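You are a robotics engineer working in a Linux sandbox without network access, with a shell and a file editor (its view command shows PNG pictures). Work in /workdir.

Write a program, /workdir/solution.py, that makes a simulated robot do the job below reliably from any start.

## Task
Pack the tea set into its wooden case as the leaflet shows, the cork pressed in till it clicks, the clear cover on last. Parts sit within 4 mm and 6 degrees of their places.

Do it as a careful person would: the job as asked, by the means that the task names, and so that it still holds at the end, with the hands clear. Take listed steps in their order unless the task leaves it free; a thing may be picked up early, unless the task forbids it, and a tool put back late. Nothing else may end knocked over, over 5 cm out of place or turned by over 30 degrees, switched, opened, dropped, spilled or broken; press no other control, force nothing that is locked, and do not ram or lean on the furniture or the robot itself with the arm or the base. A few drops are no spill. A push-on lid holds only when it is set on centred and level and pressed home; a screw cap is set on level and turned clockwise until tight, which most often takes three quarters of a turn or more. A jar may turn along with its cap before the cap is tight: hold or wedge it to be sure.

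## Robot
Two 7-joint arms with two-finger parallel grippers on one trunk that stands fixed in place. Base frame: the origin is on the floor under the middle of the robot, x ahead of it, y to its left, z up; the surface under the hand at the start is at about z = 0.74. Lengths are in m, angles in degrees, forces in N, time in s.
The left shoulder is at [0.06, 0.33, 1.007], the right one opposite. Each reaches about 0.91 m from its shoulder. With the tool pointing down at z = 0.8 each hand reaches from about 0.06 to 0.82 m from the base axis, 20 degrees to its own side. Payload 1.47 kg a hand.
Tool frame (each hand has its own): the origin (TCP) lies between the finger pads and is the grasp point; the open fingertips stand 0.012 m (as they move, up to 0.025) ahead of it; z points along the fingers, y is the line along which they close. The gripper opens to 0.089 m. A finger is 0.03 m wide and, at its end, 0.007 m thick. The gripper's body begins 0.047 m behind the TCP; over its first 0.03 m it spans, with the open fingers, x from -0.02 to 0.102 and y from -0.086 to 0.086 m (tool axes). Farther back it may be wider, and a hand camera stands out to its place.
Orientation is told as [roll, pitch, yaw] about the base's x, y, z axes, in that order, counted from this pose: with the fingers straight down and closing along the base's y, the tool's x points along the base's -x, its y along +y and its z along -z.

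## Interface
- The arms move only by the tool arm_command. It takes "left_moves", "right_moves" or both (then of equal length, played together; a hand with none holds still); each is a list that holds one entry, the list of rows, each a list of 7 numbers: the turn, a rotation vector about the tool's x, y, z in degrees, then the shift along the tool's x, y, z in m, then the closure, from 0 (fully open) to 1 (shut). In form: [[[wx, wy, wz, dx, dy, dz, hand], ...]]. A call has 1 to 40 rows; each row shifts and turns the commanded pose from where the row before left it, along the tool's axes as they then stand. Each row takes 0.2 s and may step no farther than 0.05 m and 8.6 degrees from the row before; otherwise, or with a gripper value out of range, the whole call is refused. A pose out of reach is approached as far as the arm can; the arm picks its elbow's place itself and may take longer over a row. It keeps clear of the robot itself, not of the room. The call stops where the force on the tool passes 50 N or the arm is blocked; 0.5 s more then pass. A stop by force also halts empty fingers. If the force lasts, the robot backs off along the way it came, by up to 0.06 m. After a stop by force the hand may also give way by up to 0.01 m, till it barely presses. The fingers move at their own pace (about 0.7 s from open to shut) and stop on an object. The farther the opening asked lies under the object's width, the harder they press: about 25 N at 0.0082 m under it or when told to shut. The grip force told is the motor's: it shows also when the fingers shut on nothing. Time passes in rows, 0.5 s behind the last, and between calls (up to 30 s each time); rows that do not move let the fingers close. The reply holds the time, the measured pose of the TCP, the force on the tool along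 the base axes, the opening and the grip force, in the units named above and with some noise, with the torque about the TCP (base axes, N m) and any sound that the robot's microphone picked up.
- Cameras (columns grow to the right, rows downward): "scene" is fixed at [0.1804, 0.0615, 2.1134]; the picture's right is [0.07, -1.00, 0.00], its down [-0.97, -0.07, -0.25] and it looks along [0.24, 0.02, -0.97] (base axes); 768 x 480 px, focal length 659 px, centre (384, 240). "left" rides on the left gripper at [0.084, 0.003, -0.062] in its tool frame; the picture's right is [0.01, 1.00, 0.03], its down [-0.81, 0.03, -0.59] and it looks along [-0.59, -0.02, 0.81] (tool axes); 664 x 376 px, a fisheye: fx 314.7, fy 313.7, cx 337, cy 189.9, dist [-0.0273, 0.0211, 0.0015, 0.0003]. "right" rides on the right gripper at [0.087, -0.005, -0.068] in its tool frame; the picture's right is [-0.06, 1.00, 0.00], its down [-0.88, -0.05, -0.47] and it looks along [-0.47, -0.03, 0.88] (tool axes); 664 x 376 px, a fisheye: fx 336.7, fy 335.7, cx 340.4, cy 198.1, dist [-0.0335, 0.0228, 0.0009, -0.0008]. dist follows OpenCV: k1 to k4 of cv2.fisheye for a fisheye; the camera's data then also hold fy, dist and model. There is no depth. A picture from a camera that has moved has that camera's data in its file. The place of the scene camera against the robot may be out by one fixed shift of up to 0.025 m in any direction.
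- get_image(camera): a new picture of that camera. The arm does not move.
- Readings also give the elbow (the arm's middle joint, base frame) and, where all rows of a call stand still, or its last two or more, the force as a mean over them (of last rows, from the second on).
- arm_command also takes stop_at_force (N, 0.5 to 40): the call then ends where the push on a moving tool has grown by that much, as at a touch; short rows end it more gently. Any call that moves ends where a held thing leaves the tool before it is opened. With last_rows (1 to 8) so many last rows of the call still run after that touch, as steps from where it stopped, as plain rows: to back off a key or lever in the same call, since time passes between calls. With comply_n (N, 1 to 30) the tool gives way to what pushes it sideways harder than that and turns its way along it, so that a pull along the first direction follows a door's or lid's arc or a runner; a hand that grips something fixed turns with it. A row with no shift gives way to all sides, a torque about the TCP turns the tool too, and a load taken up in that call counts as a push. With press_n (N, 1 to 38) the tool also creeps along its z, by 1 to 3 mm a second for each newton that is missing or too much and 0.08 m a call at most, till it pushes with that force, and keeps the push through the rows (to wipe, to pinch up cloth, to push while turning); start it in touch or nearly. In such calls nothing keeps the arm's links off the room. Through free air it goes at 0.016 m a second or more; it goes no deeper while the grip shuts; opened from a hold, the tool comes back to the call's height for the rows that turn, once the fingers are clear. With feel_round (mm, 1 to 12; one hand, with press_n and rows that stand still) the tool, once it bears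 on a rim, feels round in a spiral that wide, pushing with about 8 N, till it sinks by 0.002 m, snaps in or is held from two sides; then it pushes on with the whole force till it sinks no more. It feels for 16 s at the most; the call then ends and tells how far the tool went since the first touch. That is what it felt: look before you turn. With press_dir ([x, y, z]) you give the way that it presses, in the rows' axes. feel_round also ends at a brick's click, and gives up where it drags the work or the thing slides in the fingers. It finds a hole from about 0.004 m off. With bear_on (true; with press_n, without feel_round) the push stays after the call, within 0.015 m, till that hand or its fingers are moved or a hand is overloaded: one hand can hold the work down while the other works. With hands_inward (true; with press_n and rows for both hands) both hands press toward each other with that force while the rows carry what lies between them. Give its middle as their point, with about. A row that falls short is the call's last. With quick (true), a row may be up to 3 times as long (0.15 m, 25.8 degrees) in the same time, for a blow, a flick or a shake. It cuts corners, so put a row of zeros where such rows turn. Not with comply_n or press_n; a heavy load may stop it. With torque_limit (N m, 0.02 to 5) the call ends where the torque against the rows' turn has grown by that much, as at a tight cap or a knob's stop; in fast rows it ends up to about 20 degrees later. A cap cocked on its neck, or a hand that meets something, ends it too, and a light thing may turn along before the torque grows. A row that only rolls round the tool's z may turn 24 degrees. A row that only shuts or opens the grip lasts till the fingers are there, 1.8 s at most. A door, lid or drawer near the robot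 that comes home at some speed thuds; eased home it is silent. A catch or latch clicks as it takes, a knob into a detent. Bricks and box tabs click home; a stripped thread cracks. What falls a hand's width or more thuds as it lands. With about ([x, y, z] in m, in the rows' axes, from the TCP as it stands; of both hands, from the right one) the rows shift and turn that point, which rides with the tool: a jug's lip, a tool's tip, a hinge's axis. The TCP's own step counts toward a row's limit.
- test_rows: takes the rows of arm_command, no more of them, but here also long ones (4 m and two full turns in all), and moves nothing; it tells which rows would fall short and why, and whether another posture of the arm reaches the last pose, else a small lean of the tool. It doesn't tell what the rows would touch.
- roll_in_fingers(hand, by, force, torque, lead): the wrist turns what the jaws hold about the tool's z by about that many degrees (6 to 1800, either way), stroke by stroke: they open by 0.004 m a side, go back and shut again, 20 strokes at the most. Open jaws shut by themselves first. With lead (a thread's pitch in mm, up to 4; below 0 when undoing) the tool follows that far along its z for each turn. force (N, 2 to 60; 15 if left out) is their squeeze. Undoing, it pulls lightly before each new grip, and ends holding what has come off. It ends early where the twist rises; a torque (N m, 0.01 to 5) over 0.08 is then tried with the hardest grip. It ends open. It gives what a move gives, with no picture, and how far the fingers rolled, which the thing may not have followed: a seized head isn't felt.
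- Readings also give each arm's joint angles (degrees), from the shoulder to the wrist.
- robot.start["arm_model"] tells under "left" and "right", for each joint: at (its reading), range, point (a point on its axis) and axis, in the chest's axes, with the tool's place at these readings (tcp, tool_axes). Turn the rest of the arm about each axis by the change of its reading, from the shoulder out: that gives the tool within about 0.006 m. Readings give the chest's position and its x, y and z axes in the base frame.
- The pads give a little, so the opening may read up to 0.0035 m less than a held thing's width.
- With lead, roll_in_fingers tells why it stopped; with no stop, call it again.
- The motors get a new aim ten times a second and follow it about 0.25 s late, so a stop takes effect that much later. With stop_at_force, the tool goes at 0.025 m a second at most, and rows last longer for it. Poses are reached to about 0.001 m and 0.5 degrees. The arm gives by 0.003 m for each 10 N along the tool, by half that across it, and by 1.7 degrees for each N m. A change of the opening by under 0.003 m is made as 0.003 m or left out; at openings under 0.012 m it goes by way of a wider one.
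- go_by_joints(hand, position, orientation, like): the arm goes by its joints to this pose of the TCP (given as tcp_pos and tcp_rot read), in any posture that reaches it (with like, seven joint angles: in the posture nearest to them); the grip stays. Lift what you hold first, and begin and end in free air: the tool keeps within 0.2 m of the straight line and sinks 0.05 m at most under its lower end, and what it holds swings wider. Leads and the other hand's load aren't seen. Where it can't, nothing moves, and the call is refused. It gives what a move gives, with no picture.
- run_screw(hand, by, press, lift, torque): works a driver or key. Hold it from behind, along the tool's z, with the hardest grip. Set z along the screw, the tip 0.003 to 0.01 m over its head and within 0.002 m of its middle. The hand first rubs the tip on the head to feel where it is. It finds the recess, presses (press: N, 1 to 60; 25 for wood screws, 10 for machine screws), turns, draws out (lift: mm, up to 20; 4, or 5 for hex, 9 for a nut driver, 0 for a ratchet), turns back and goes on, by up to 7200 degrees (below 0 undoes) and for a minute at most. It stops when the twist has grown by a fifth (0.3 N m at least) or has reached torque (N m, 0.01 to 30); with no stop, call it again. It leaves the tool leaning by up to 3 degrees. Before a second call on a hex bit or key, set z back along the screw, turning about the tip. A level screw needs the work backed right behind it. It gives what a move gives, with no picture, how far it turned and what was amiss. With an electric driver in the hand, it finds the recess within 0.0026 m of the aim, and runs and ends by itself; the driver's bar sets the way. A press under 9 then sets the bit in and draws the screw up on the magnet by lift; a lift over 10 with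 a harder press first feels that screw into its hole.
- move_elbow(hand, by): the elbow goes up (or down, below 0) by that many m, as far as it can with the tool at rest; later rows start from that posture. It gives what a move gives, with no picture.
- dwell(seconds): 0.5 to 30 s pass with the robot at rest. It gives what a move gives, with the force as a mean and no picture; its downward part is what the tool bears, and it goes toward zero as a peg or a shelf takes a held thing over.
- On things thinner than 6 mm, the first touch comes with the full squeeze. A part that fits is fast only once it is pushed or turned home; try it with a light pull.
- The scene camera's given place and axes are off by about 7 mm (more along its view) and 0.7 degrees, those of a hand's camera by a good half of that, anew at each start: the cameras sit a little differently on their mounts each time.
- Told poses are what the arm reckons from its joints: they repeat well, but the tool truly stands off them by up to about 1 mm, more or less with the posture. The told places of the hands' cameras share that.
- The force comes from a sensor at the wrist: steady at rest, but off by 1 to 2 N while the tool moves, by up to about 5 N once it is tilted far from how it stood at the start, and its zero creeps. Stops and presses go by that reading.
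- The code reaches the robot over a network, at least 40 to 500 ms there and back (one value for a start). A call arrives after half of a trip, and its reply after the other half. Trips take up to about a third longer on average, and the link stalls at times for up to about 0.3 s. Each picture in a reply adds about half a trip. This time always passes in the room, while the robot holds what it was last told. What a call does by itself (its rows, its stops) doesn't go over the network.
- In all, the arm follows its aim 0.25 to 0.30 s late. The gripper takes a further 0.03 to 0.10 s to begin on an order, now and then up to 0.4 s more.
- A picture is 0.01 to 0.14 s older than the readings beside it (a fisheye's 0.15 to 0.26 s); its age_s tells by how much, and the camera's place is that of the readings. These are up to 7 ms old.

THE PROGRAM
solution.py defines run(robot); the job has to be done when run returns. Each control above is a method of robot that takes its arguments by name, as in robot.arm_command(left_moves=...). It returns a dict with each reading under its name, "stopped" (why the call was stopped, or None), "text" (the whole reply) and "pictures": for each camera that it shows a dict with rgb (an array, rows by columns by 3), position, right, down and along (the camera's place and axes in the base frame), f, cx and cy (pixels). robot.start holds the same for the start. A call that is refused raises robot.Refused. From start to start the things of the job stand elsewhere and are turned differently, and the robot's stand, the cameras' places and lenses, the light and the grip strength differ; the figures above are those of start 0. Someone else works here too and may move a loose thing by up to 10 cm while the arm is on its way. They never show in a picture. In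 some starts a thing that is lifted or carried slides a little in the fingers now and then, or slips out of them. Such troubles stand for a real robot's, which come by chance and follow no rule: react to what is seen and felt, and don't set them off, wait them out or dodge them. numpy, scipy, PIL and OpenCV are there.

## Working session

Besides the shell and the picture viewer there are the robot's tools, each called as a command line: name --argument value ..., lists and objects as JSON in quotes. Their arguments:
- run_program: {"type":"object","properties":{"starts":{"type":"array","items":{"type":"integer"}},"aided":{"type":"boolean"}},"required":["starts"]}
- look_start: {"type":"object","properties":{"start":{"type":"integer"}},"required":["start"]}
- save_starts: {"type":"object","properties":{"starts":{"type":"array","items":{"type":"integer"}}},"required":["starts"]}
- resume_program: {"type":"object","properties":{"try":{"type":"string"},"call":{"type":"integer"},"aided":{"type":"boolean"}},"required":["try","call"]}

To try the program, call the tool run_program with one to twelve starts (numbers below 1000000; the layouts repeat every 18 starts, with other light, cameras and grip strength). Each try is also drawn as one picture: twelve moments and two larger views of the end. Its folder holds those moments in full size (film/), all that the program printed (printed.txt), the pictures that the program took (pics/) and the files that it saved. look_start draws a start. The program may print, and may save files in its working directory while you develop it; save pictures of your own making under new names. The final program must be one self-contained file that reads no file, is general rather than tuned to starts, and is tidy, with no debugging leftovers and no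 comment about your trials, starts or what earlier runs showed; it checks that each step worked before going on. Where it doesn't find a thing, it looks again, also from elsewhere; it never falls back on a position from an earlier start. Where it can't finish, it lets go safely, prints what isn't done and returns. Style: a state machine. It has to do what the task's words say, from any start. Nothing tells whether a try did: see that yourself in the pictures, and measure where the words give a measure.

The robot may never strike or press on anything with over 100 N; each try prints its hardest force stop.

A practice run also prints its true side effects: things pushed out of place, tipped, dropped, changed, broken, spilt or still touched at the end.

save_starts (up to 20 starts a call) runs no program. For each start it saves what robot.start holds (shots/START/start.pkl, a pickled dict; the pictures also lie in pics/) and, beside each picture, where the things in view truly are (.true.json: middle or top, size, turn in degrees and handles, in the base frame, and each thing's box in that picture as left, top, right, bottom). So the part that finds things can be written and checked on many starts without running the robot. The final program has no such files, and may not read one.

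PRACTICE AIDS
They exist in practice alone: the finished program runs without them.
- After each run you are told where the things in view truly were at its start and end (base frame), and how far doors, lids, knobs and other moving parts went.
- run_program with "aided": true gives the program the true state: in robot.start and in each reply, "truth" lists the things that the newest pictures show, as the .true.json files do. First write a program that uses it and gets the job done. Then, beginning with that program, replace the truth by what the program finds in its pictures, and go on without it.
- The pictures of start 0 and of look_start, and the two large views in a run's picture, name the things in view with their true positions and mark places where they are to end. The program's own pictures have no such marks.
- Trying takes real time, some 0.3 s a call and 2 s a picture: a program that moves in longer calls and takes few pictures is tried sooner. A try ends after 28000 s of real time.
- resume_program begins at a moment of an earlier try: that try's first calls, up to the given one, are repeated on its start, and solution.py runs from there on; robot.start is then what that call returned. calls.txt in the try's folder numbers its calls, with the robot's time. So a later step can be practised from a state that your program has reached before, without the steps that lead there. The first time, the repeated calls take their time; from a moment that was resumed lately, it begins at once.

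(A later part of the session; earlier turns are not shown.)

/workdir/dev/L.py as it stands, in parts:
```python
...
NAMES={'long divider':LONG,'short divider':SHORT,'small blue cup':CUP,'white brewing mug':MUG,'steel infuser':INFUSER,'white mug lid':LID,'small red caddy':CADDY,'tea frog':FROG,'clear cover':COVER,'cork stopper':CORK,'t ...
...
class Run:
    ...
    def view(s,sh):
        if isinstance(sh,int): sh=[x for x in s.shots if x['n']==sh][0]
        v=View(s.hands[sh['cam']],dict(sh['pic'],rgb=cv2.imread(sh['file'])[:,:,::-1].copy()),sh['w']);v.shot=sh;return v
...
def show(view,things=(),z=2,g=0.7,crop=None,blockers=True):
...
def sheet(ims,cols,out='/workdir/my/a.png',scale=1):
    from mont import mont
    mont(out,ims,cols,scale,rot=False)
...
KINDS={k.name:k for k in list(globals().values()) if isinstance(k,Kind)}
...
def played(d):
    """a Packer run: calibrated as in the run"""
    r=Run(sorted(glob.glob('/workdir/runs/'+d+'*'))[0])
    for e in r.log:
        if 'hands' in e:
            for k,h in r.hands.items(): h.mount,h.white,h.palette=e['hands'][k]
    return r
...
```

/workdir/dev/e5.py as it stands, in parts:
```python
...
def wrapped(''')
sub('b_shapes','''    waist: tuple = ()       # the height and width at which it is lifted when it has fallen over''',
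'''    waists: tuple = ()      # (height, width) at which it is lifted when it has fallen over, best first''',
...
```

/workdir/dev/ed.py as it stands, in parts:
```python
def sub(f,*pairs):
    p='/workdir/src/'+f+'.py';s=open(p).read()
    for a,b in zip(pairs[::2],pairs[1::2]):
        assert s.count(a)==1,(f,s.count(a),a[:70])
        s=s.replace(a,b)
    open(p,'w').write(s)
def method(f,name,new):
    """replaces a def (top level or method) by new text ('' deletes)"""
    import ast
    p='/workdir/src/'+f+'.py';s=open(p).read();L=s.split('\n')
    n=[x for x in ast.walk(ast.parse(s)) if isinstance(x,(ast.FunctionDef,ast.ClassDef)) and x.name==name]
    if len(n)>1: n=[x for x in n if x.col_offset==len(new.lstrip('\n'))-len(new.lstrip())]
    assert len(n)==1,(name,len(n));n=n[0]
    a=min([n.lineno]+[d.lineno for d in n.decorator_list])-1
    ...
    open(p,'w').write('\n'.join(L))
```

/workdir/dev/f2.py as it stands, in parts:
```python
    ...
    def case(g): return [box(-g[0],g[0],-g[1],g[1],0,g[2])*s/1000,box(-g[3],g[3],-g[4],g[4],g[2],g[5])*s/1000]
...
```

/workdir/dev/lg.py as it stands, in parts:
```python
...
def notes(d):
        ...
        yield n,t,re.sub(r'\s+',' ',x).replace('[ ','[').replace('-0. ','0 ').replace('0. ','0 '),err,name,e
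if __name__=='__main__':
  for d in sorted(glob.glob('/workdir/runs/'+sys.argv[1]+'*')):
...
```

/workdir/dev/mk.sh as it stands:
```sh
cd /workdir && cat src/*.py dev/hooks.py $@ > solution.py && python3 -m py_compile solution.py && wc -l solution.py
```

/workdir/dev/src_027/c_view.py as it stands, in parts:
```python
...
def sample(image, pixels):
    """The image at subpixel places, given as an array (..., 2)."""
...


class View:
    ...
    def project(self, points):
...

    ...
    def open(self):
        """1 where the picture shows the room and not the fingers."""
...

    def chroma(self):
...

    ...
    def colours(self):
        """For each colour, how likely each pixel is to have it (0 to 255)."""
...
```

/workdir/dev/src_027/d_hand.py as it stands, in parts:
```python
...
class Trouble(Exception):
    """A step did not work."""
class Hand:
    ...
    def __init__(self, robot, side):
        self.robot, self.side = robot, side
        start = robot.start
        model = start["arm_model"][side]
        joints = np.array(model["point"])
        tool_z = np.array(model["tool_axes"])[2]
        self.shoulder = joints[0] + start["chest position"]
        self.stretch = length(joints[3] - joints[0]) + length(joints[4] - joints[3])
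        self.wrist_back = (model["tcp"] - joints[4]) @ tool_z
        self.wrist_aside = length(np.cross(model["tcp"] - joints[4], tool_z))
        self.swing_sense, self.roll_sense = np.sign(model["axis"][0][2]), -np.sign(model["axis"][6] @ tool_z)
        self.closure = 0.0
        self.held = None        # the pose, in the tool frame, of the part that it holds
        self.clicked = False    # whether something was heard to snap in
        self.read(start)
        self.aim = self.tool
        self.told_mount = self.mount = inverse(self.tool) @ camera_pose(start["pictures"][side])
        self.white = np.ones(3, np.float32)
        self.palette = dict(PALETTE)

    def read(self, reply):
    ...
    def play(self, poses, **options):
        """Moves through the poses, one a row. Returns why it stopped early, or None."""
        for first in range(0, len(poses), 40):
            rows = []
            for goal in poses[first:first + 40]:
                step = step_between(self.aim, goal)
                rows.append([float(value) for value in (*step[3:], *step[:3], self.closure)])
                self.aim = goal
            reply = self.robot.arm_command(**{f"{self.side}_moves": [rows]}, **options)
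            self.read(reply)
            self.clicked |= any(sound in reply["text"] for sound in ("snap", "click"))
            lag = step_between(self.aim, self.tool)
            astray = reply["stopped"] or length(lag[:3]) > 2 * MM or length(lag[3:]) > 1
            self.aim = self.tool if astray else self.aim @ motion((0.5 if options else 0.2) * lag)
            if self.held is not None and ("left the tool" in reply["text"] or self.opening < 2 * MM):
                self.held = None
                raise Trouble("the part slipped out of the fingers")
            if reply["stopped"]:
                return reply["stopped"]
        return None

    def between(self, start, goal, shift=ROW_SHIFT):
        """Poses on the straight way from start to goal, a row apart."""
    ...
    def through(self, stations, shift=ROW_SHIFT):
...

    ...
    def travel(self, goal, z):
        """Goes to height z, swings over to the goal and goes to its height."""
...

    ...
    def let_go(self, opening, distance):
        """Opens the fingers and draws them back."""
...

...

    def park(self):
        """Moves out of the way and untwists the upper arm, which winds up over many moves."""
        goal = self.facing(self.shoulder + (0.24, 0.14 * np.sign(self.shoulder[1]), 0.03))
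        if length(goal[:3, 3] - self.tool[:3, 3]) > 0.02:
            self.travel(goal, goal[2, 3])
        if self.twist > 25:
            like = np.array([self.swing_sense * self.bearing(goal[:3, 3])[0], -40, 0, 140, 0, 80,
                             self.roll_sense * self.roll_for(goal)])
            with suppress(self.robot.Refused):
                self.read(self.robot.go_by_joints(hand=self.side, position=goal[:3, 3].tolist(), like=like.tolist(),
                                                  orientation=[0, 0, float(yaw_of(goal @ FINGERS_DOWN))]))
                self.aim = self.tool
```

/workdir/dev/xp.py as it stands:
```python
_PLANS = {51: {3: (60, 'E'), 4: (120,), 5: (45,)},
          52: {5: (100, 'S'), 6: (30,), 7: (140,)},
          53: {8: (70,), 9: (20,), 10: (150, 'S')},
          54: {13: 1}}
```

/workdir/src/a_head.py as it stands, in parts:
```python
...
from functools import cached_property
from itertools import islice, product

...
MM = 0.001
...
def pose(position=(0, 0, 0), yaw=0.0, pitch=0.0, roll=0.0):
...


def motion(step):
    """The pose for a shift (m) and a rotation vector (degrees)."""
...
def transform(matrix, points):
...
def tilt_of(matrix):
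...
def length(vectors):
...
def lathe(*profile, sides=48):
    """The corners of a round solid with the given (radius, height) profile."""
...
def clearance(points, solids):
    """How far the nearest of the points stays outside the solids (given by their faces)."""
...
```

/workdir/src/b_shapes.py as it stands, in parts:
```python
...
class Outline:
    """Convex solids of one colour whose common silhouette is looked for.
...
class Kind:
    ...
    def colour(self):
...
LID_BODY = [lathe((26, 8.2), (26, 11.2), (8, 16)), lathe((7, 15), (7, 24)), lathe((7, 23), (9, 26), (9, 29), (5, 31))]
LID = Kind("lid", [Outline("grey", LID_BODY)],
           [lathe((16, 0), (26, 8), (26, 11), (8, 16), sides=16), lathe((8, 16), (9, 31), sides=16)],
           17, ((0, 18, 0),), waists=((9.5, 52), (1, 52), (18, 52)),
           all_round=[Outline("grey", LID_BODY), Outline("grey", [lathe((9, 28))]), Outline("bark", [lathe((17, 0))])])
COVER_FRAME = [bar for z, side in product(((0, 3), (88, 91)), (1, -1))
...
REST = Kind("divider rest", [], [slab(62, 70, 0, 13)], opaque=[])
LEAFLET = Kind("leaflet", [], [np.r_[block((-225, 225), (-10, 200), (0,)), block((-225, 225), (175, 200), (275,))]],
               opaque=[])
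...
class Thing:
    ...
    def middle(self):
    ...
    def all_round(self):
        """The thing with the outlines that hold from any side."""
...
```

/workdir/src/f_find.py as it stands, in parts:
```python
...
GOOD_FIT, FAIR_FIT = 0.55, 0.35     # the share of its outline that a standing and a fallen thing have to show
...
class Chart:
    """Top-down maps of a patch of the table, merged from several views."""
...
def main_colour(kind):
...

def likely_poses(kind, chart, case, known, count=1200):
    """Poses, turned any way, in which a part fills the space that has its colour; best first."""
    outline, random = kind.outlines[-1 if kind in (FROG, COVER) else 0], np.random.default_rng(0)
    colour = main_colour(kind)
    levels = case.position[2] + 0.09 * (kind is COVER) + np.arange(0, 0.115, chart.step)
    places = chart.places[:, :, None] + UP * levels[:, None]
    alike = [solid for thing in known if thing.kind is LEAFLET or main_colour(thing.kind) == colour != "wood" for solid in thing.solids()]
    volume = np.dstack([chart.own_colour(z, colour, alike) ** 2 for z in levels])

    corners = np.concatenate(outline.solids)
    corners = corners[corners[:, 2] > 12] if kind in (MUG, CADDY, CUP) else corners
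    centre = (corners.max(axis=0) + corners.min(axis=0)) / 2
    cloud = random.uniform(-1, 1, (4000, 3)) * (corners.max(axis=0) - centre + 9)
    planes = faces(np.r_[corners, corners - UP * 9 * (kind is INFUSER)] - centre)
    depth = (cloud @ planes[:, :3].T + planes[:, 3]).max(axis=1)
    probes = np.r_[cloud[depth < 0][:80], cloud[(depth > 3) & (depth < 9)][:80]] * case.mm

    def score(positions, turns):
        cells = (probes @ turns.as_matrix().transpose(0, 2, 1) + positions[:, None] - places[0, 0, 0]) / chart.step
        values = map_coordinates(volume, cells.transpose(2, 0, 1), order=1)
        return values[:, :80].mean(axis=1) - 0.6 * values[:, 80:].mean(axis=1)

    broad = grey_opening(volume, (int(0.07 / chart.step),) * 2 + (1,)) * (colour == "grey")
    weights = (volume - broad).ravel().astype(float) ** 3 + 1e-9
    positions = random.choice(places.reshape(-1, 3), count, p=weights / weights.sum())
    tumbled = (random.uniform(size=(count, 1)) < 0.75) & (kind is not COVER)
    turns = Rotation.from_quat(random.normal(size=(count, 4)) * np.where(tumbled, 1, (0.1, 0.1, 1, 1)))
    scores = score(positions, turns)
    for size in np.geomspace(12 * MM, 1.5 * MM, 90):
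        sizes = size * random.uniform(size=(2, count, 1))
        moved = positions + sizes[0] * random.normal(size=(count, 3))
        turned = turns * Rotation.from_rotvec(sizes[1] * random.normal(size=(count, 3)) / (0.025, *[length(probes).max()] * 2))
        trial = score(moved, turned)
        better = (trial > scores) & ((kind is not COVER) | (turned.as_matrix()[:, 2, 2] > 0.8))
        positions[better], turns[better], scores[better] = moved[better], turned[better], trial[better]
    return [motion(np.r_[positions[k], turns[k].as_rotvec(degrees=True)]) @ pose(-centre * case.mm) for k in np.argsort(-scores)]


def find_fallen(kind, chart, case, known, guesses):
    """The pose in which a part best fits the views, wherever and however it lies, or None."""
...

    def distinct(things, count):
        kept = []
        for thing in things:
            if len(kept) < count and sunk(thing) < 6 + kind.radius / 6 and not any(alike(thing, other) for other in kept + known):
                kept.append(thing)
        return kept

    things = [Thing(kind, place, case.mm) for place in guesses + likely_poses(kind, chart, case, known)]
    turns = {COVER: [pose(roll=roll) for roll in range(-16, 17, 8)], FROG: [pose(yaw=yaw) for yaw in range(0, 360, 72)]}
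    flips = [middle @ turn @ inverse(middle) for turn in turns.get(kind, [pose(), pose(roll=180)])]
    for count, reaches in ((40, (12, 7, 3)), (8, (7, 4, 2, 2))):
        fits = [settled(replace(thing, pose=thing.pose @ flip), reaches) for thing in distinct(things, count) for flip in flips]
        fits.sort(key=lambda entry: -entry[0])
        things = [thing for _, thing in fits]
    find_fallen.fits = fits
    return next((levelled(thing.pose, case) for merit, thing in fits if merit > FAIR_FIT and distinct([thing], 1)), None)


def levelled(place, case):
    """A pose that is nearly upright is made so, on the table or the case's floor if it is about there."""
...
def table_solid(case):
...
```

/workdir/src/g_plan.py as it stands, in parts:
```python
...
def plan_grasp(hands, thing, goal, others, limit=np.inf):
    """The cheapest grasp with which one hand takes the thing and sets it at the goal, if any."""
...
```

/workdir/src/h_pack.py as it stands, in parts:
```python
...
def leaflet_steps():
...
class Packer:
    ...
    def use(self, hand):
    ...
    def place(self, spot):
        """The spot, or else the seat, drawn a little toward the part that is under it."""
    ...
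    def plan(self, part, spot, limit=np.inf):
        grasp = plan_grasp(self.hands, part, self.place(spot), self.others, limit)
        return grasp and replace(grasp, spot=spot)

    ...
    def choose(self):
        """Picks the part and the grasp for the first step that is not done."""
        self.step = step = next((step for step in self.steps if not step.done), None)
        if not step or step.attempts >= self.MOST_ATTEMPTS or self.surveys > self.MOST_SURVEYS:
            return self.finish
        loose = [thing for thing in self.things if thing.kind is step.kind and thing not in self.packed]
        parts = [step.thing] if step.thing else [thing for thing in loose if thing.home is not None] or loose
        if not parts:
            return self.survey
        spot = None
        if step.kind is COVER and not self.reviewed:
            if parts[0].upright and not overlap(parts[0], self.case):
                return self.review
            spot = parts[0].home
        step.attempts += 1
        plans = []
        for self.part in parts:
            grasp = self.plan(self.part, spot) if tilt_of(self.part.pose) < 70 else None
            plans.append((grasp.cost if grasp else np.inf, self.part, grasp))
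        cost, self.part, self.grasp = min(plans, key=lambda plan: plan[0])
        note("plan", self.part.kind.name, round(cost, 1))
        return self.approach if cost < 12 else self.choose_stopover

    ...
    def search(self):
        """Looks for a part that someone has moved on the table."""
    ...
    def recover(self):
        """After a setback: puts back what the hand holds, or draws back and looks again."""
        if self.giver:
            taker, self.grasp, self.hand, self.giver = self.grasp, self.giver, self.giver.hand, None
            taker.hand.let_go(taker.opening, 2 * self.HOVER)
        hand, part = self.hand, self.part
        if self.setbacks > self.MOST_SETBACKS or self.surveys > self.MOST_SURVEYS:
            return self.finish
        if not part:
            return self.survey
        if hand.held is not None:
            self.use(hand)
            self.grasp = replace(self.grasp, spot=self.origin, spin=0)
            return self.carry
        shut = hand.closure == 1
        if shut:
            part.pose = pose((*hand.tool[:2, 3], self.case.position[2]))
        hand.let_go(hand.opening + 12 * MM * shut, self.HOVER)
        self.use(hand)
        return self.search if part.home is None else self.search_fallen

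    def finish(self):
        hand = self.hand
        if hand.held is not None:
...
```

View /workdir/my/a.png

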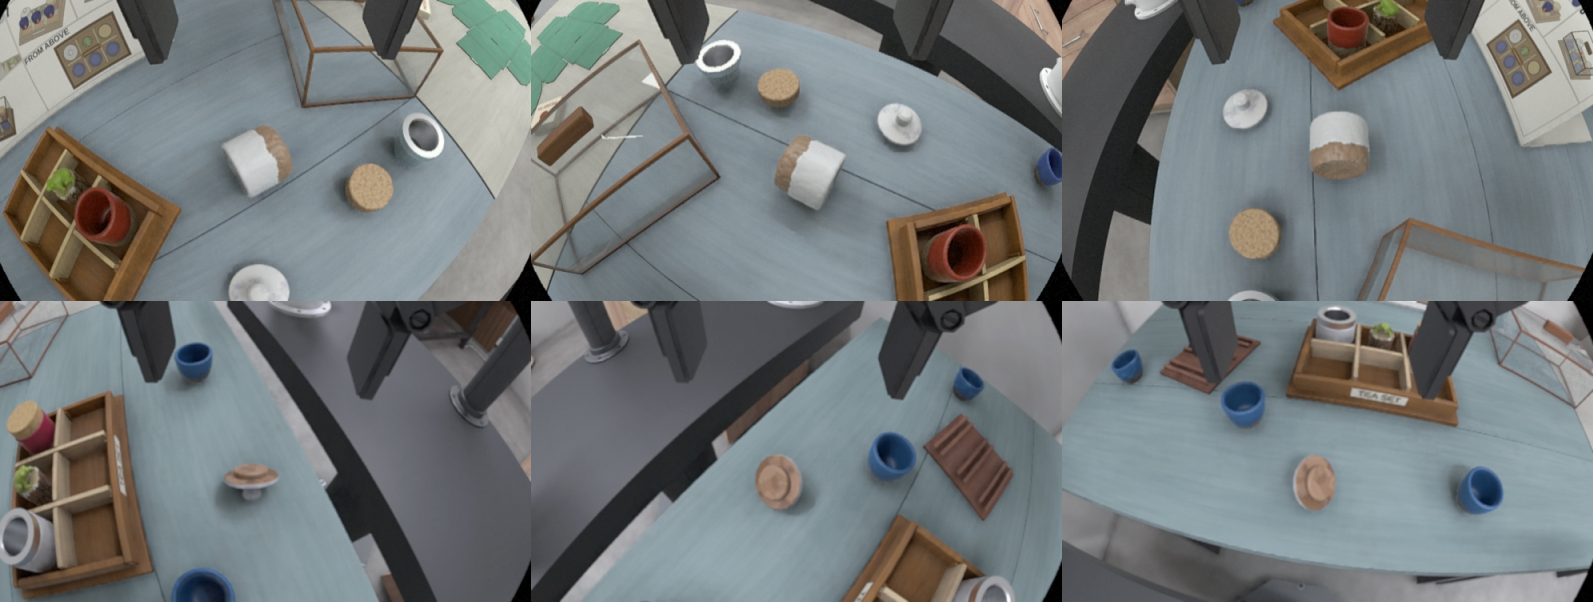

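```bash
cd /workdir/dev; cat > e8.py <<'EOF'
from ed import *
sub('d_hand','''        for first in range(0, len(poses), 40):
            rows = []
            for goal in poses[first:first + 40]:
''','''        while poses:
            rows = []
            for goal in poses[:40]:
''','''                return reply["stopped"]
        return None
''','''                return reply["stopped"]
            poses = self.through(poses[40:])
        return None
''','''        if length(goal[:3, 3] - self.tool[:3, 3]) > 0.02:
            self.travel(goal, goal[2, 3])
        if self.twist > 25:
''','''        with suppress(Trouble):
            if not self.is_at(goal):
                self.travel(goal, goal[2, 3])
        if self.twist > 25 or not self.is_at(goal):
''','''                self.aim = self.tool

''','''                self.aim = self.tool
        if not self.is_at(goal):
            raise Trouble(f"the {self.side} arm does not get out of the way")

''','''    def park(self):''','''    def is_at(self, goal):
        return length(goal[:3, 3] - self.tool[:3, 3]) < 0.02

    def park(self):''')
sub('h_pack','''        grasp = plan_grasp(self.hands, part, self.place(spot), self.others, limit)
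''','''        if tilt_of(part.pose) > 60:
            return None
        grasp = plan_grasp(self.hands, part, self.place(spot), self.others, limit)
''','self.plan(self.part, spot) if tilt_of(self.part.pose) < 70 else None','self.plan(self.part, spot)',
'''        hand.let_go(hand.opening + 12 * MM * shut, self.HOVER)
        self.use(hand)
''','''        try:
            hand.let_go(hand.opening + 12 * MM * shut, self.HOVER)
        except Trouble:
            hand.park()
        self.use(hand)
''')
EOF
python3 e8.py; python3 lg.py 0 "^check fallen" | awk '/==/{d=$2} /fallen/{ if ($NF>5) print d,$0}' | awk '{k=$1" "$NF; if(!(k in s)){s[k]=1;print}}'; ls ../my/*.pkl; grep -l find_fallen t*.py f*.py drops.py
```

```text
../my/ba15_left.pkl
../my/ba15_right.pkl
../my/col.pkl
../my/frogs.pkl
../my/parts.pkl
../my/ribs.pkl
t22.py
final.pyTraceback (most recent call last):
  File "/workdir/dev/lg.py", line 23, in <module>
    for n,t,x,err,name,e in notes(d):
                            ~~~~~^^^
  File "/workdir/dev/lg.py", line 10, in notes
    s,log=pickle.load(open(d+'/log.pkl','rb'));n=0;t=0;truth=None
                      ~~~~^^^^^^^^^^^^^^^^^^^
FileNotFoundError: [Errno 2] No such file or directory: '/workdir/runs/002_start15/log.pkl'
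```

```bash
cd /workdir/dev; cat > t44.py <<'EOF'
"""collect the fallen searches of all runs"""
from lg import *
R=[]
for d in sorted(glob.glob('/workdir/runs/01[6-9]*/log.pkl')+glob.glob('/workdir/runs/0[2-9]*/log.pkl')):
    d=d[:-8];r=None;seen=[]
    for n,t,x,err,name,e in notes(d):
        if x.startswith('FALLEN'):
            r=r or played(d.split('/')[-1]);S=[s for s in r.shots if s['n']<=n][-3:]
            if not all('search_fallen' in s['stack'] for s in S) or S[-1]['file'] is None: continue
            A=[a for s in S for a in s['truth'] or [] if NAMES.get(a['name']) is KINDS[name]]
            W=[a for j,a in enumerate(e['world']) if j!=e['part']]
            A=[a for a in A if not any(k==name and length(P[:2,3]-a['centre'][:2])<0.008 for k,P,mm in W)]
            if not A: continue
            a=A[-1]
            if any(length(np.array(a['centre'])-c)<0.003 for c in seen): continue
            seen.append(a['centre']);V=[r.view(s) for s in S]
            for v in V: del v.shot;v.hand=copy(v.hand);v.hand.robot=None
            R.append((d.split('/')[-1],n,name,V,W,a))
pickle.dump(R,open('../my/fallen.pkl','wb'));print(len(R))
EOF
python3 t44.py; cat > t45.py <<'EOF'
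from lg import *
from multiprocessing import Pool
cv2.setNumThreads(1)
R=pickle.load(open('../my/fallen.pkl','rb'))
def setup(i):
    d,n,name,V,W,a=R[i];K=KINDS[name];O=[Thing(KINDS[k],p,m) for k,p,m in W];c=O[0]
    st=[s for s in leaflet_steps() if s.kind is K]
    G=[min([c.pose@pose(np.array(s.seat)*c.mm,s.yaw) for s in st],key=lambda p:length(p[:3,3]-a['centre']))]
    return K,Chart(V,V[0].tool[:3,3],(0.2,0.2),3*MM),c,O,G
def job(i):
    d,n,name,V,W,a=R[i];K,ch,c,O,G=setup(i);t=time.process_time();p=find_fallen(K,ch,c,O,G)
    E=[(m,length(th.middle()-a['centre'])/MM,tilt_of(th.pose)) for m,th in find_fallen.fits]
    ok=p is not None and length(transform(p,(0,0,K.height/2*c.mm))-a['centre'])<0.005 and (abs(tilt_of(p)-a['tilt'])<10)
    return '%2d %s %-6s t%3d %s best %.2f e%.0f t%.0f | false %.2f %.0fs'%(i,d[1:].replace('_start',':'),name[:6],a['tilt'],'ok ' if ok else 'BAD',*E[0],max([e[0] for e in E if e[1]>25],default=0),time.process_time()-t)
if __name__=='__main__':
    I=[i for i,r in enumerate(R) if len(sys.argv)<2 or re.search(sys.argv[1],r[2])]
    for x in Pool(2).map(job,I,1): print(x)
EOF
python3 t45.py
```

```text
38
 0 21:28 long d t 23 ok  best 0.91 e2 t23 | false 0.76 7s
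 1 21:28 long d t  9 ok  best 0.90 e1 t9 | false 0.74 7s
 2 21:28 short  t107 ok  best 0.89 e1 t108 | false 0.00 6s
 3 21:28 short  t 51 ok  best 0.88 e2 t51 | false 0.00 6s
 4 21:33 long d t 91 BAD best 0.80 e3 t103 | false 0.00 7s
 5 21:33 short  t  0 ok  best 0.88 e2 t1 | false 0.00 6s
 6 21:33 caddy  t  0 ok  best 0.82 e1 t0 | false 0.23 7s
 7 22:34 caddy  t  0 ok  best 0.81 e1 t1 | false 0.28 8s
 8 22:34 frog   t  0 ok  best 0.73 e1 t0 | false 0.00 33s
 9 22:34 mug    t  0 ok  best 0.83 e1 t0 | false 0.00 9s
10 22:34 cork   t180 ok  best 0.81 e1 t177 | false 0.00 8s
11 22:34 cover  t 27 ok  best 0.79 e1 t27 | false 0.25 18s
12 22:36 frog   t  0 ok  best 0.68 e2 t0 | false 0.28 31s
13 22:36 mug    t  0 BAD best 0.13 e79 t89 | false 0.13 9s
14 22:36 lid    t  0 ok  best 0.75 e2 t1 | false 0.27 8s
15 22:36 cup    t 79 ok  best 0.69 e2 t79 | false 0.25 8s
16 22:38 frog   t 90 BAD best 0.27 e11 t120 | false 0.20 31s
17 22:40 caddy  t 60 ok  best 0.71 e2 t61 | false 0.00 7s
18 23:36 cup    t 79 ok  best 0.67 e2 t81 | false 0.10 8s
19 23:36 cup    t 79 ok  best 0.70 e2 t80 | false 0.02 8s
20 23:36 cup    t 79 ok  best 0.63 e1 t79 | false 0.00 9s
21 23:38 frog   t 90 ok  best 0.45 e2 t88 | false 0.00 31s
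22 23:38 frog   t 90 ok  best 0.55 e2 t88 | false 0.00 31s
23 23:38 frog   t 90 ok  best 0.50 e2 t88 | false 0.00 32s
24 23:40 caddy  t 90 ok  best 0.68 e3 t92 | false 0.00 8s
25 23:40 cork   t  0 ok  best 0.71 e2 t0 | false 0.44 8s
26 23:40 infuse t  0 BAD best 0.25 e237 t31 | false 0.25 7s
27 25:43 cover  t  0 ok  best 0.86 e1 t0 | false -0.29 16s
28 25:46 cover  t  0 ok  best 0.91 e1 t0 | false -0.09 14s
29 25:49 cup    t  0 ok  best 0.82 e2 t1 | false 0.43 9s
30 27:59 caddy  t  0 ok  best 0.83 e1 t0 | false 0.29 7s
31 27:70 frog   t 90 ok  best 0.63 e1 t87 | false 0.00 31s
32 27:74 mug    t  0 ok  best 0.81 e1 t0 | false 0.00 9s
33 28:54 infuse t  0 BAD best 0.35 e204 t138 | false 0.35 8s
34 29:51 caddy  t 90 ok  best 0.78 e1 t90 | false 0.00 7s
35 29:51 caddy  t 90 ok  best 0.78 e1 t90 | false 0.00 7s
36 29:52 mug    t 90 BAD best 0.14 e242 t142 | false 0.14 9s
37 29:53 lid    t134 BAD best 0.46 e216 t5 | false 0.46 9s
```

```bash
cd /workdir/dev; cat > t46.py <<'EOF'
from t45 import *
ims=[]
for i in (13,36,37):
    d,n,name,V,W,a=R[i];v=V[1];px=v.project(np.array([a['centre']])+(0,0,.015))
    print(d,v.hand.palette['table'][0],sample(v.chroma(),px),sample(v.rgb,px),v.hand.white)
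    ims+=[show(v,z=1),cv2.cvtColor(v.colours['grey'],cv2.COLOR_GRAY2BGR)[::-1,::-1]]
sheet(ims,2,scale=0.8)
EOF
python3 t46.py
```

```text
022_start36 [-0.083 -0.064] [[-0.031  0.005]] [[19 20 20]] [1.047 0.986 0.97 ]
029_start52 [-0.118 -0.071] [[-0.015 -0.032]] [[184 188 188]] [0.989 0.988 1.024]
029_start53 [-0.138  0.008] [[0.27  0.249]] [[131  99  82]] [1.033 1.02  0.951]
```

View /workdir/my/a.png

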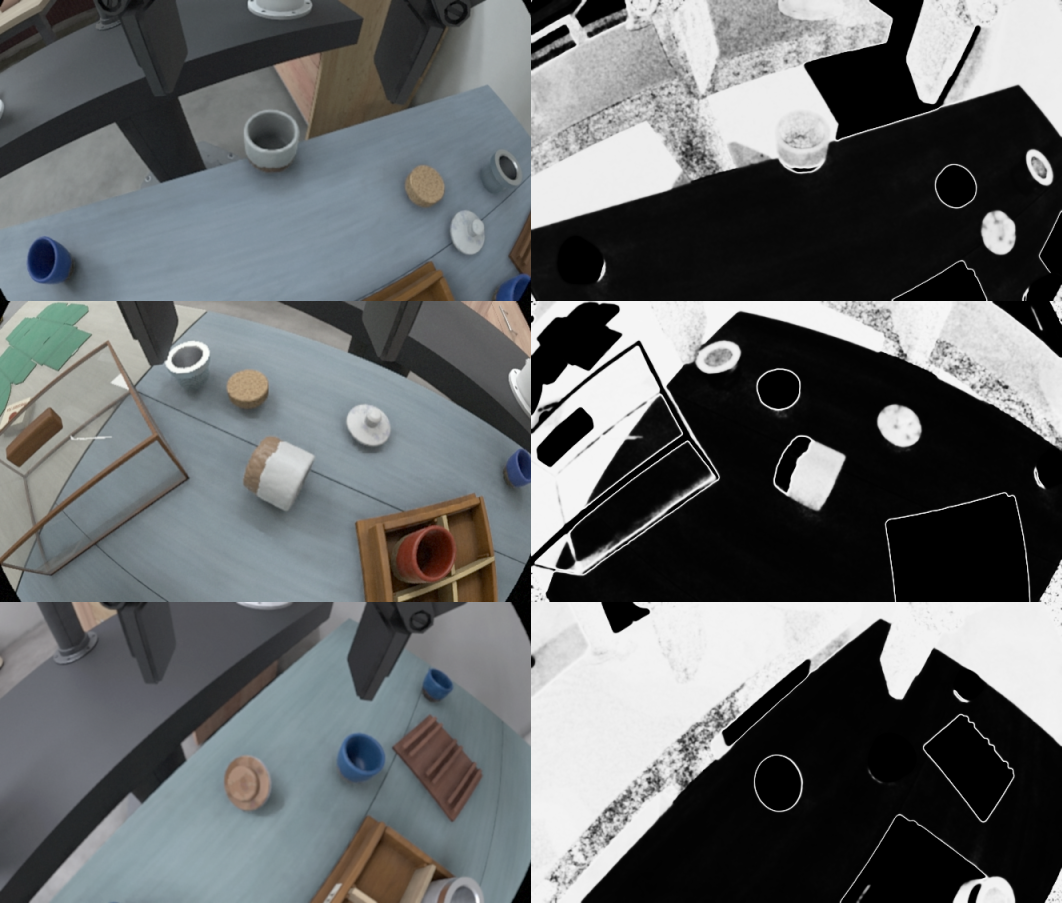

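```bash
cd /workdir/dev; cat > t46.py <<'EOF'
from t45 import *
for i in map(int,sys.argv[1:]):
    K,ch,c,O,G=setup(i);a=R[i][5];P=likely_poses(K,ch,c,O)
    D=np.array([(transform(p,(0,0,K.height/2*c.mm))-a['centre'])/MM for p in P]);near=np.where(length(D)<20)[0]
    solids=[s for t in O if t.kind is not REST for s in t.solids()]+[table_solid(c)]
    print(i,'near',len(near),[(int(k),int(length(D[k])),int(tilt_of(P[k])),int(clearance(transform(P[k],K.skin*c.mm),solids)/MM)) for k in near[:8]]);print(D[:200:25].round().astype(int).tolist())
EOF
python3 t46.py 13 36 37 16
```

```text
13 near 53 [(307, 16, 95, -3), (475, 18, 7, -14), (535, 17, 19, -9), (548, 19, 9, -16), (554, 2, 163, -5), (568, 5, 178, 1), (574, 8, 3, -11), (619, 6, 3, -8)]
[[-65, 30, 0], [-17, -31, 70], [-20, -24, 70], [-53, 19, -10], [-8, -18, 69], [-22, -25, -10], [-18, -30, 70], [-22, 24, -1]]
36 near 179 [(146, 2, 87, 1), (148, 6, 82, 5), (153, 7, 83, 6), (157, 18, 93, 10), (159, 6, 78, 4), (161, 10, 83, 9), (162, 15, 84, 7), (163, 10, 96, 8)]
[[-183, -133, -16], [-181, -140, -12], [-187, -124, -1], [-180, -131, 5], [-189, -123, -3], [-183, -149, -15], [-182, -166, -3], [-191, -123, -5]]
37 near 2 [(1187, 12, 92, -4), (1188, 13, 60, -3)]
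[[-142, 172, -1], [-120, 129, -3], [-80, -180, -1], [-85, -106, -6], [-88, -140, 68], [-87, -8, -4], [-96, 152, 57], [-97, 147, 63]]
16 near 288 [(20, 17, 125, -1), (22, 18, 122, 0), (27, 12, 71, -3), (31, 15, 53, -6), (32, 19, 122, -4), (33, 13, 66, -2), (35, 16, 57, -3), (38, 19, 120, -3)]
[[30, 7, 7], [17, 22, 3], [15, 3, 23], [9, 8, 22], [2, 5, 0], [25, 19, -2], [18, 17, -11], [15, 24, -9]]
```

```bash
cd /workdir/dev; cat > e9.py <<'EOF'
from ed import *
sub('f_find','''def likely_poses(kind, chart, case, known, count=1200):
    """Poses, turned any way, in which a part fills the space that has its colour; best first."""
''','''def likely_poses(kind, colour, chart, case, known, count=1200):
    """Poses, turned any way, in which a part fills the space that has the colour.

    Those that fit well, lie near the chart's middle and have few better neighbours come first.
    """
''','''    colour = main_colour(kind)
''','','''    alike = [solid for thing in known if thing.kind is LEAFLET or main_colour(thing.kind) == colour != "wood" for solid in thing.solids()]
''','''    alike = [solid for thing in known for solid in thing.solids()
             if thing.kind is LEAFLET or colour == "bark" or main_colour(thing.kind) == colour != "wood"]
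''','''    return [motion(np.r_[positions[k], turns[k].as_rotvec(degrees=True)]) @ pose(-centre * case.mm) for k in np.argsort(-scores)]
''','''    rivals = ((length(positions[:, None] - positions) < 0.04) & (scores > scores[:, None])).sum(axis=1)
    order = np.argsort(0.03 * np.log1p(rivals) + length(positions - places.mean(axis=(0, 1, 2))) - scores)
    return [motion(np.r_[positions[k], turns[k].as_rotvec(degrees=True)]) @ pose(-centre * case.mm) for k in order]
''','''* (colour == "grey")''','''* (colour in ("grey", "bark"))''',
'''    things = [Thing(kind, place, case.mm) for place in guesses + likely_poses(kind, chart, case, known)]
''','''    likely = [likely_poses(kind, colour, chart, case, known) for colour in [main_colour(kind)] + ["bark"] * (kind is LID)]
    things = [Thing(kind, place, case.mm) for place in chain(guesses, *zip(*likely))]
''','''    return next((levelled(thing.pose, case) for merit, thing in fits if merit > FAIR_FIT and distinct([thing], 1)), None)
''','''    for merit, thing in fits:
        if merit > (0.6 if tilt_of(thing.pose) < 10 else FAIR_FIT) and distinct([thing], 1):
            return levelled(thing.pose, case)
    return None
''')
sub('a_head','import islice','import chain, islice')
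sub('b_shapes','all_round=[Outline("grey", LID_BODY),','all_round=[Outline("bark", LID_BODY),')
EOF
python3 e9.py; python3 t45.py | awk '{print}' | grep -v "ok  best 0.[789]"
```

```text
 4 21:33 long d t 91 BAD best 0.80 e3 t103 | false 0.00 8s
12 22:36 frog   t  0 ok  best 0.68 e2 t0 | false 0.28 34s
13 22:36 mug    t  0 BAD best 0.13 e82 t11 | false 0.13 8s
15 22:36 cup    t 79 ok  best 0.69 e2 t79 | false 0.25 9s
16 22:38 frog   t 90 BAD best 0.27 e11 t120 | false 0.20 34s
18 23:36 cup    t 79 ok  best 0.67 e2 t81 | false 0.10 9s
20 23:36 cup    t 79 ok  best 0.63 e1 t79 | false 0.00 9s
21 23:38 frog   t 90 ok  best 0.45 e2 t88 | false 0.00 34s
22 23:38 frog   t 90 ok  best 0.55 e2 t88 | false 0.00 34s
23 23:38 frog   t 90 ok  best 0.50 e2 t88 | false 0.00 35s
24 23:40 caddy  t 90 ok  best 0.68 e3 t92 | false 0.00 9s
26 23:40 infuse t  0 BAD best 0.25 e36 t157 | false 0.25 9s
31 27:70 frog   t 90 ok  best 0.63 e1 t87 | false 0.00 32s
33 28:54 infuse t  0 BAD best 0.35 e204 t138 | false 0.35 10s
37 29:53 lid    t134 ok  best 0.49 e2 t134 | false 0.47 23s
```

```bash
cd /workdir/dev; cat > t46.py <<'EOF'
from t45 import *
ims=[]
for i in map(int,sys.argv[1:]):
    K,ch,c,O,G=setup(i);find_fallen(K,ch,c,O,G);m,th=find_fallen.fits[0];print(m)
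    ims+=[show(v,[th.all_round()],z=3,crop=(330,330)) for v in ch.views]
sheet(ims,3)
EOF
python3 t46.py 37
```

```text
0.488685302638791
```

View /workdir/my/a.png

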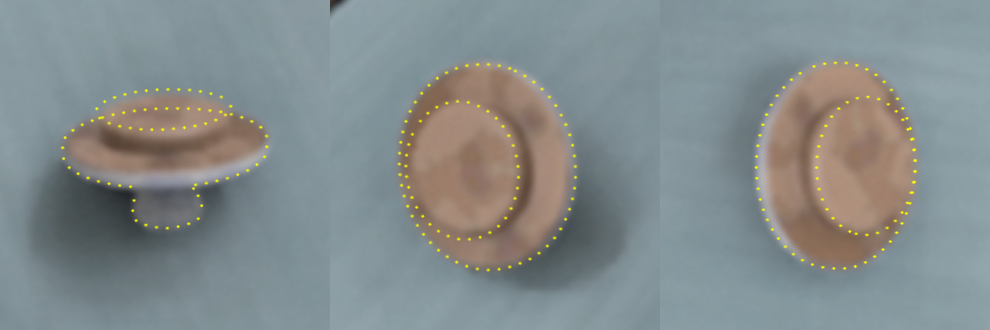

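```bash
cd /workdir/dev; cat > e9.py <<'EOF'
from ed import *
sub('b_shapes','''all_round=[Outline("bark", LID_BODY), Outline("grey", [lathe((9, 28))]), Outline("bark", [lathe((17, 0))])])''',
'''all_round=[Outline("bark", LID_BODY + [lathe((14, 0), (17, 3), (17, 8))]), Outline("grey", [lathe((9, 28))])])''')
EOF
python3 e9.py; python3 t45.py lid; sh mk.sh dev/xk.py dev/x4.py dev/xp.py
```

```text
14 22:36 lid    t  0 ok  best 0.75 e2 t1 | false 0.25 17s
37 29:53 lid    t134 ok  best 0.69 e2 t133 | false 0.42 22s
2094 solution.py
```

run_program --starts '[51,52,53]' --aided true

```text
start 51: the program ran to its end; ended at 767 s after 320 calls; force stops 0; side effects: none; picture: runs/030_start51/film.png
truly, at the start (base frame, m): long divider middle [0.645, 0.354, 0.762], turned -65.0 degrees; short divider middle [0.573, 0.327, 0.762], turned -62.0 degrees; short divider middle [0.613, 0.348, 0.762], turned 118.0 degrees; small blue cup middle [0.606, 0.514, 0.763], turned 46.0 degrees; small blue cup middle [0.504, 0.421, 0.763], turned 70.0 degrees; small blue cup middle [0.521, -0.042, 0.763], turned -61.0 degrees; white brewing mug middle [0.347, 0.476, 0.765], turned -10.0 degrees; steel infuser middle [0.287, -0.221, 0.762], turned 75.0 degrees; white mug lid middle [0.646, 0.078, 0.758], turned 90.0 degrees; small red caddy middle [0.382, 0.351, 0.767], turned 61.0 degrees; tea frog middle [0.324, -0.067, 0.77], turned 39.0 degrees; clear cover middle [0.484, -0.272, 0.799], turned -34.0 degrees; cork stopper middle [0.433, -0.067, 0.753], turned -130.0 degrees; tea set case middle [0.504, 0.142, 0.758], turned -93.0 degrees
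truly, at the end (base frame, m): long divider middle [0.504, 0.144, 0.765], turned -93.0 degrees; short divider middle [0.502, 0.11, 0.765], turned 177.0 degrees; short divider middle [0.505, 0.177, 0.765], turned 177.0 degrees; small blue cup middle [0.504, 0.421, 0.763], turned 70.0 degrees; small blue cup middle [0.521, -0.042, 0.763], turned -61.0 degrees; white brewing mug middle [0.54, 0.209, 0.774], turned 47.0 degrees; steel infuser middle [0.287, -0.221, 0.762], turned 75.0 degrees; white mug lid middle [0.646, 0.078, 0.758], turned 90.0 degrees; small red caddy middle [0.535, 0.075, 0.776], turned 133.0 degrees; tea frog middle [0.537, 0.143, 0.779], turned -92.0 degrees; clear cover middle [0.484, -0.272, 0.799], turned -34.0 degrees; cork stopper middle [0.433, -0.067, 0.753], turned -130.0 degrees; green mailer left inner wall middle [0.382, -0.498, 0.744], turned to -0.0 degrees (shut 90.0, open 0.0); green mailer left wall top middle [0.38, -0.534, 0.744], turned to -0.0 degrees (shut 90.0, open 0.0); green mailer left front ear middle [0.295, -0.581, 0.744], turned to -0.0 degrees (shut 90.0, open 0.0); green mailer left outer wall middle [0.378, -0.571, 0.744], turned to -0.0 degrees (shut 90.0, open 0.0)
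truly, parts that move: green mailer left inner wall turns from 90 (shut) to 0 (open) degrees: -0 at the start, -0 to -0 on the way, -0 at the end; green mailer left wall top turns from 90 (shut) to 0 (open) degrees: -0 at the start, -0 to -0 on the way, -0 at the end; green mailer left front ear turns from 90 (shut) to 0 (open) degrees: -0 at the start, -0 to -0 on the way, -0 at the end; green mailer left outer wall turns from 90 (shut) to 0 (open) degrees: -0 at the start, -0 to -0 on the way, -0 at the end
Setback in _drop_carry: test drop.
Setback in _drop_carry: test drop.
Setback in _drop_carry: test drop.
The tea set is packed.

start 52: the program ran to its end; ended at 1011 s after 417 calls; force stops 0; side effects: none; picture: runs/030_start52/film.png
truly, at the start (base frame, m): long divider middle [0.461, 0.53, 0.764], turned -41.0 degrees; short divider middle [0.414, 0.49, 0.764], turned 129.0 degrees; short divider middle [0.447, 0.516, 0.764], turned 129.0 degrees; small blue cup middle [0.408, 0.656, 0.765], turned 165.0 degrees; small blue cup middle [0.29, 0.285, 0.765], turned -97.0 degrees; small blue cup middle [0.317, 0.565, 0.765], turned -93.0 degrees; white brewing mug middle [0.332, 0.154, 0.767], turned -67.0 degrees; steel infuser middle [0.439, -0.121, 0.764], turned -119.0 degrees; white mug lid middle [0.372, 0.074, 0.759], turned 110.0 degrees; small red caddy middle [0.602, 0.056, 0.768], turned -110.0 degrees; tea frog middle [0.278, 0.451, 0.77], turned -74.0 degrees; clear cover middle [0.613, -0.126, 0.798], turned 167.0 degrees; cork stopper middle [0.419, -0.05, 0.755], turned -73.0 degrees; divider rest middle [0.447, 0.516, 0.751], turned -51.0 degrees; tea set case middle [0.49, 0.247, 0.759], turned -136.0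 degrees
truly, at the end (base frame, m): long divider middle [0.489, 0.248, 0.767], turned -135.0 degrees; short divider middle [0.466, 0.226, 0.767], turned 135.0 degrees; short divider middle [0.511, 0.27, 0.767], turned 134.0 degrees; small blue cup middle [0.408, 0.656, 0.765], turned 165.0 degrees; small blue cup middle [0.29, 0.285, 0.765], turned -97.0 degrees; small blue cup middle [0.317, 0.565, 0.765], turned -93.0 degrees; white brewing mug middle [0.556, 0.269, 0.775], turned 110.0 degrees; steel infuser middle [0.557, 0.27, 0.787], turned -73.0 degrees; white mug lid middle [0.372, 0.074, 0.759], turned 110.0 degrees; small red caddy middle [0.466, 0.18, 0.777], turned -93.0 degrees; tea frog middle [0.511, 0.224, 0.779], turned -136.0 degrees; clear cover middle [0.613, -0.126, 0.798], turned 167.0 degrees; cork stopper middle [0.466, 0.18, 0.804], turned -117.0 degrees; divider rest middle [0.447, 0.516, 0.751], turned -51.0 degrees; green mailer left front ear middle [0.466, -0.497, 0.746], turned to -0.0 degrees (shut 90.0, open 0.0); green mailer front wall middle [0.488, -0.602, 0.746], turned to 0.0 degrees (shut 90.0, open 0.0)
truly, parts that move: green mailer left front ear turns from 90 (shut) to 0 (open) degrees: -0 at the start, -0 to -0 on the way, -0 at the end; green mailer front wall turns from 90 (shut) to 0 (open) degrees: 0 at the start, 0 to 0 on the way, 0 at the end; green mailer left inner wall turns from 90 (shut) to 0 (open) degrees: -0 at the start, -0 to -0 on the way, -0 at the end; green mailer left wall top turns from 90 (shut) to 0 (open) degrees: -0 at the start, -0 to -0 on the way, -0 at the end
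Setback in locate: the caddy is not where it was.
Setback in _drop_carry: test drop.
Setback in _drop_carry: test drop.
Setback in _drop_carry: test drop.
The tea set is packed.

start 53: the program ran to its end; ended at 1123 s after 491 calls; force stops 0; side effects: none; picture: runs/030_start53/film.png
truly, at the start (base frame, m): long divider middle [0.487, 0.163, 0.767], turned -104.0 degrees; short divider middle [0.423, 0.175, 0.767], turned 71.0 degrees; short divider middle [0.478, 0.163, 0.767], turned 71.0 degrees; small blue cup middle [0.416, 0.275, 0.768], turned -80.0 degrees; small blue cup middle [0.298, -0.174, 0.768], turned 81.0 degrees; small blue cup middle [0.362, 0.072, 0.768], turned -81.0 degrees; white brewing mug middle [0.591, -0.073, 0.77], turned -33.0 degrees; steel infuser middle [0.596, 0.093, 0.767], turned -148.0 degrees; white mug lid middle [0.603, -0.216, 0.763], turned 120.0 degrees; small red caddy middle [0.347, -0.292, 0.772], turned -17.0 degrees; tea frog middle [0.296, 0.178, 0.774], turned -3.0 degrees; clear cover middle [0.607, -0.423, 0.801], turned 76.0 degrees; cork stopper middle [0.51, -0.23, 0.759], turned -163.0 degrees; divider rest middle [0.462, 0.162, 0.755], turned -109.0 degrees; tea set case middle [0.468, -0.073, 0.763], turned -91.0 degrees
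truly, at the end (base frame, m): long divider middle [0.467, -0.071, 0.77], turned -91.0 degrees; short divider middle [0.466, -0.102, 0.77], turned -1.0 degrees; short divider middle [0.467, -0.04, 0.77], turned -1.0 degrees; small blue cup middle [0.416, 0.275, 0.768], turned -80.0 degrees; small blue cup middle [0.435, -0.069, 0.776], turned 84.0 degrees; small blue cup middle [0.434, -0.133, 0.776], turned -66.0 degrees; white brewing mug middle [0.497, -0.01, 0.778], turned -34.0 degrees; steel infuser middle [0.496, -0.011, 0.79], turned -164.0 degrees; white mug lid middle [0.496, -0.01, 0.817], turned 166.0 degrees; small red caddy middle [0.495, -0.134, 0.78], turned -4.0 degrees; tea frog middle [0.496, -0.071, 0.782], turned -91.0 degrees; clear cover middle [0.607, -0.423, 0.801], turned 76.0 degrees; cork stopper middle [0.495, -0.134, 0.806], turned -148.0 degrees; green mailer left inner wall middle [0.371, -0.716, 0.75], turned to -0.0 degrees (shut 90.0, open 0.0); tea brick middle [0.505, -0.681, 0.757], turned -28.0 degrees; green mailer left wall top middle [0.37, -0.752, 0.75], turned to -0.0 degrees (shut 90.0, open 0.0)
truly, parts that move: green mailer left inner wall turns from 90 (shut) to 0 (open) degrees: -0 at the start, -0 to -0 on the way, -0 at the end; green mailer left wall top turns from 90 (shut) to 0 (open) degrees: -0 at the start, -0 to -0 on the way, -0 at the end
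Setback in _drop_carry: test drop.
Setback in _drop_carry: test drop.
Setback in _drop_carry: test drop.
The tea set is packed.
```

```bash
cd /workdir/dev; python3 lg.py 030 "DROP|FORCED|FALLEN|MISF|BLOCK|LOST|STOP|state (offer)" | cut -c1-60 | awk '{printf "%s | ", $0} END{print ""}' | sed 's/  */ /g'; python3 final.py; awk 'length>120{print NR": "$0}' ../solution.py
```

```text
== 030_start51 | 149 DROP caddy (60, 'E') caddy | 158 FALLEN True 0.8 caddy | 158 FORCED E True caddy | 185 state offer caddy | 224 DROP frog (120,) frog | 233 FALLEN True 0.68 frog | 242 state offer frog | 281 DROP mug (45,) mug | 289 FALLEN True 0.79 mug | 300 state offer mug | == 030_start52 | 126 LOST 0.01 1 0.4 caddy | 170 MISFIT 1.0648589945168774 frog | 209 DROP mug (100, 'S') mug | 217 FALLEN True 0.73 mug | 217 FORCED S True mug | 242 state offer mug | 283 DROP cork (30,) cork | 291 FALLEN True 0.73 cork | 303 state offer cork | 323 MISFIT 0.5574587045282066 cork | 370 STOP 2 (right hand): the held thing left the tool; the c | 378 DROP infuser (140,) infuser | 387 FALLEN True 0.35 infuser | 396 state offer infuser | == 030_start53 | 63 BLOCKED 22.4 long divider | 171 MISFIT 0.6189853442414686 caddy | 300 DROP lid (70,) lid | 308 FALLEN True 0.68 lid | 317 state offer lid | 336 MISFIT 0.7666592700121642 lid | 377 DROP cup (20,) cup | 385 FALLEN True 0.78 cup | 394 state offer cup | 434 DROP cup (150, 'S') cup | 442 FALLEN True 0.78 cup | 442 FORCED S True cup | 472 state offer cup | 
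unused ['_', '__init__']
undefined {'trouble'}
1948 lines; over 120: [250, 251, 258, 270, 272, 684, 813, 834, 915, 946, 1062, 1128, 1141, 1148, 1159, 1163, 1168, 1508, 1509, 1592]
250: MUG = pot("mug", "grey", ((21, 0), (25, 2.2), (26.5, 7), (27, 14), (27.2, 30), (27.2, 44), (25.8, 46)), (23.2, 45.3), 31)
251: CADDY = pot("caddy", "red", ((18.5, 0), (22, 2.3), (23.4, 7), (23.8, 14), (24, 30), (24, 48), (22.7, 50)), (20, 49.3), 32)
258:             [lathe((23, 8), (23, 22), sides=16), lathe((18, 0), (18, 8), sides=16)], 46, ((0, 10.5, 0),), waists=((13, 46), (4, 46), (23, 46)),
270:            all_round=[Outline("bark", LID_BODY + [lathe((14, 0), (17, 3), (17, 8))]), Outline("grey", [lathe((9, 28))])])
272:                for bar in (block((107 * side, 110 * side), (-77, 77), z), block((-110, 110), (74 * side, 77 * side), z))]
684:         return [tool for start, goal in zip([self.aim] + stations, stations) for tool in self.between(start, goal, shift)]
813:         contrast += np.clip(sample(light, pixels + 3 * outward) - sample(light, pixels - 3 * outward), -0.5, 0.5).sum(axis=1)
834:         return lambda x: inverse(view.tool @ mount(view.hand)(x)) @ scaled(case.pose @ pose(x[:3], x[3]), case.mm * (1 + x[4]))
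915:         outside = (np.moveaxis(np.mgrid[-half:half + 1, -half:half + 1], 0, 2) @ planes[:, :2].T + planes[:, 2]).max(axis=2)
946:     return [Sighting(view, outline, lambda x, to_camera=inverse(view.camera) @ frame: to_camera @ motion(x) @ local, blockers)
1062:         scores = [chart.rim(chart.edges(level), disc) * np.sqrt(np.abs(chart.share(chart.colour(level, kind.colour), disc)))]
1128:         turned = turns * Rotation.from_rotvec(sizes[1] * random.normal(size=(count, 3)) / (0.025, *[length(probes).max()] * 2))
1141:     marks = np.r_[block((0,), (0,), (0, kind.height / 2, kind.height)), block((0,), (kind.halves[1],), (0,))[:kind is FROG]]
1148:         found = fit(sightings_of(thing.all_round(), chart.views, known, thing.pose @ middle), [0.01] * 3 + [20] * 3, reaches)
1159:             if len(kept) < count and sunk(thing) < 6 + kind.radius / 6 and not any(alike(thing, other) for other in kept + known):
1163:     likely = [likely_poses(kind, colour, chart, case, known) for colour in [main_colour(kind)] + ["bark"] * (kind is LID)]
1168:         fits = [settled(replace(thing, pose=thing.pose @ flip), reaches) for thing in distinct(things, count) for flip in flips]
1508:                 if (transform(spot, 0.6 * part.mm * part.kind.corners)[:, :2] @ self.table[:, :2].T + self.table[:, 2]).max() < 0
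1509:                 and clearance(transform(spot, part.mm * part.kind.skin), solids) > (0.015 if part.kind is COVER else 0.035))
1592:             position = transform(pose((*hand.shoulder[:2], case.position[2] + 0.17), direction), (min(distance, 0.68), 0, 0))
```

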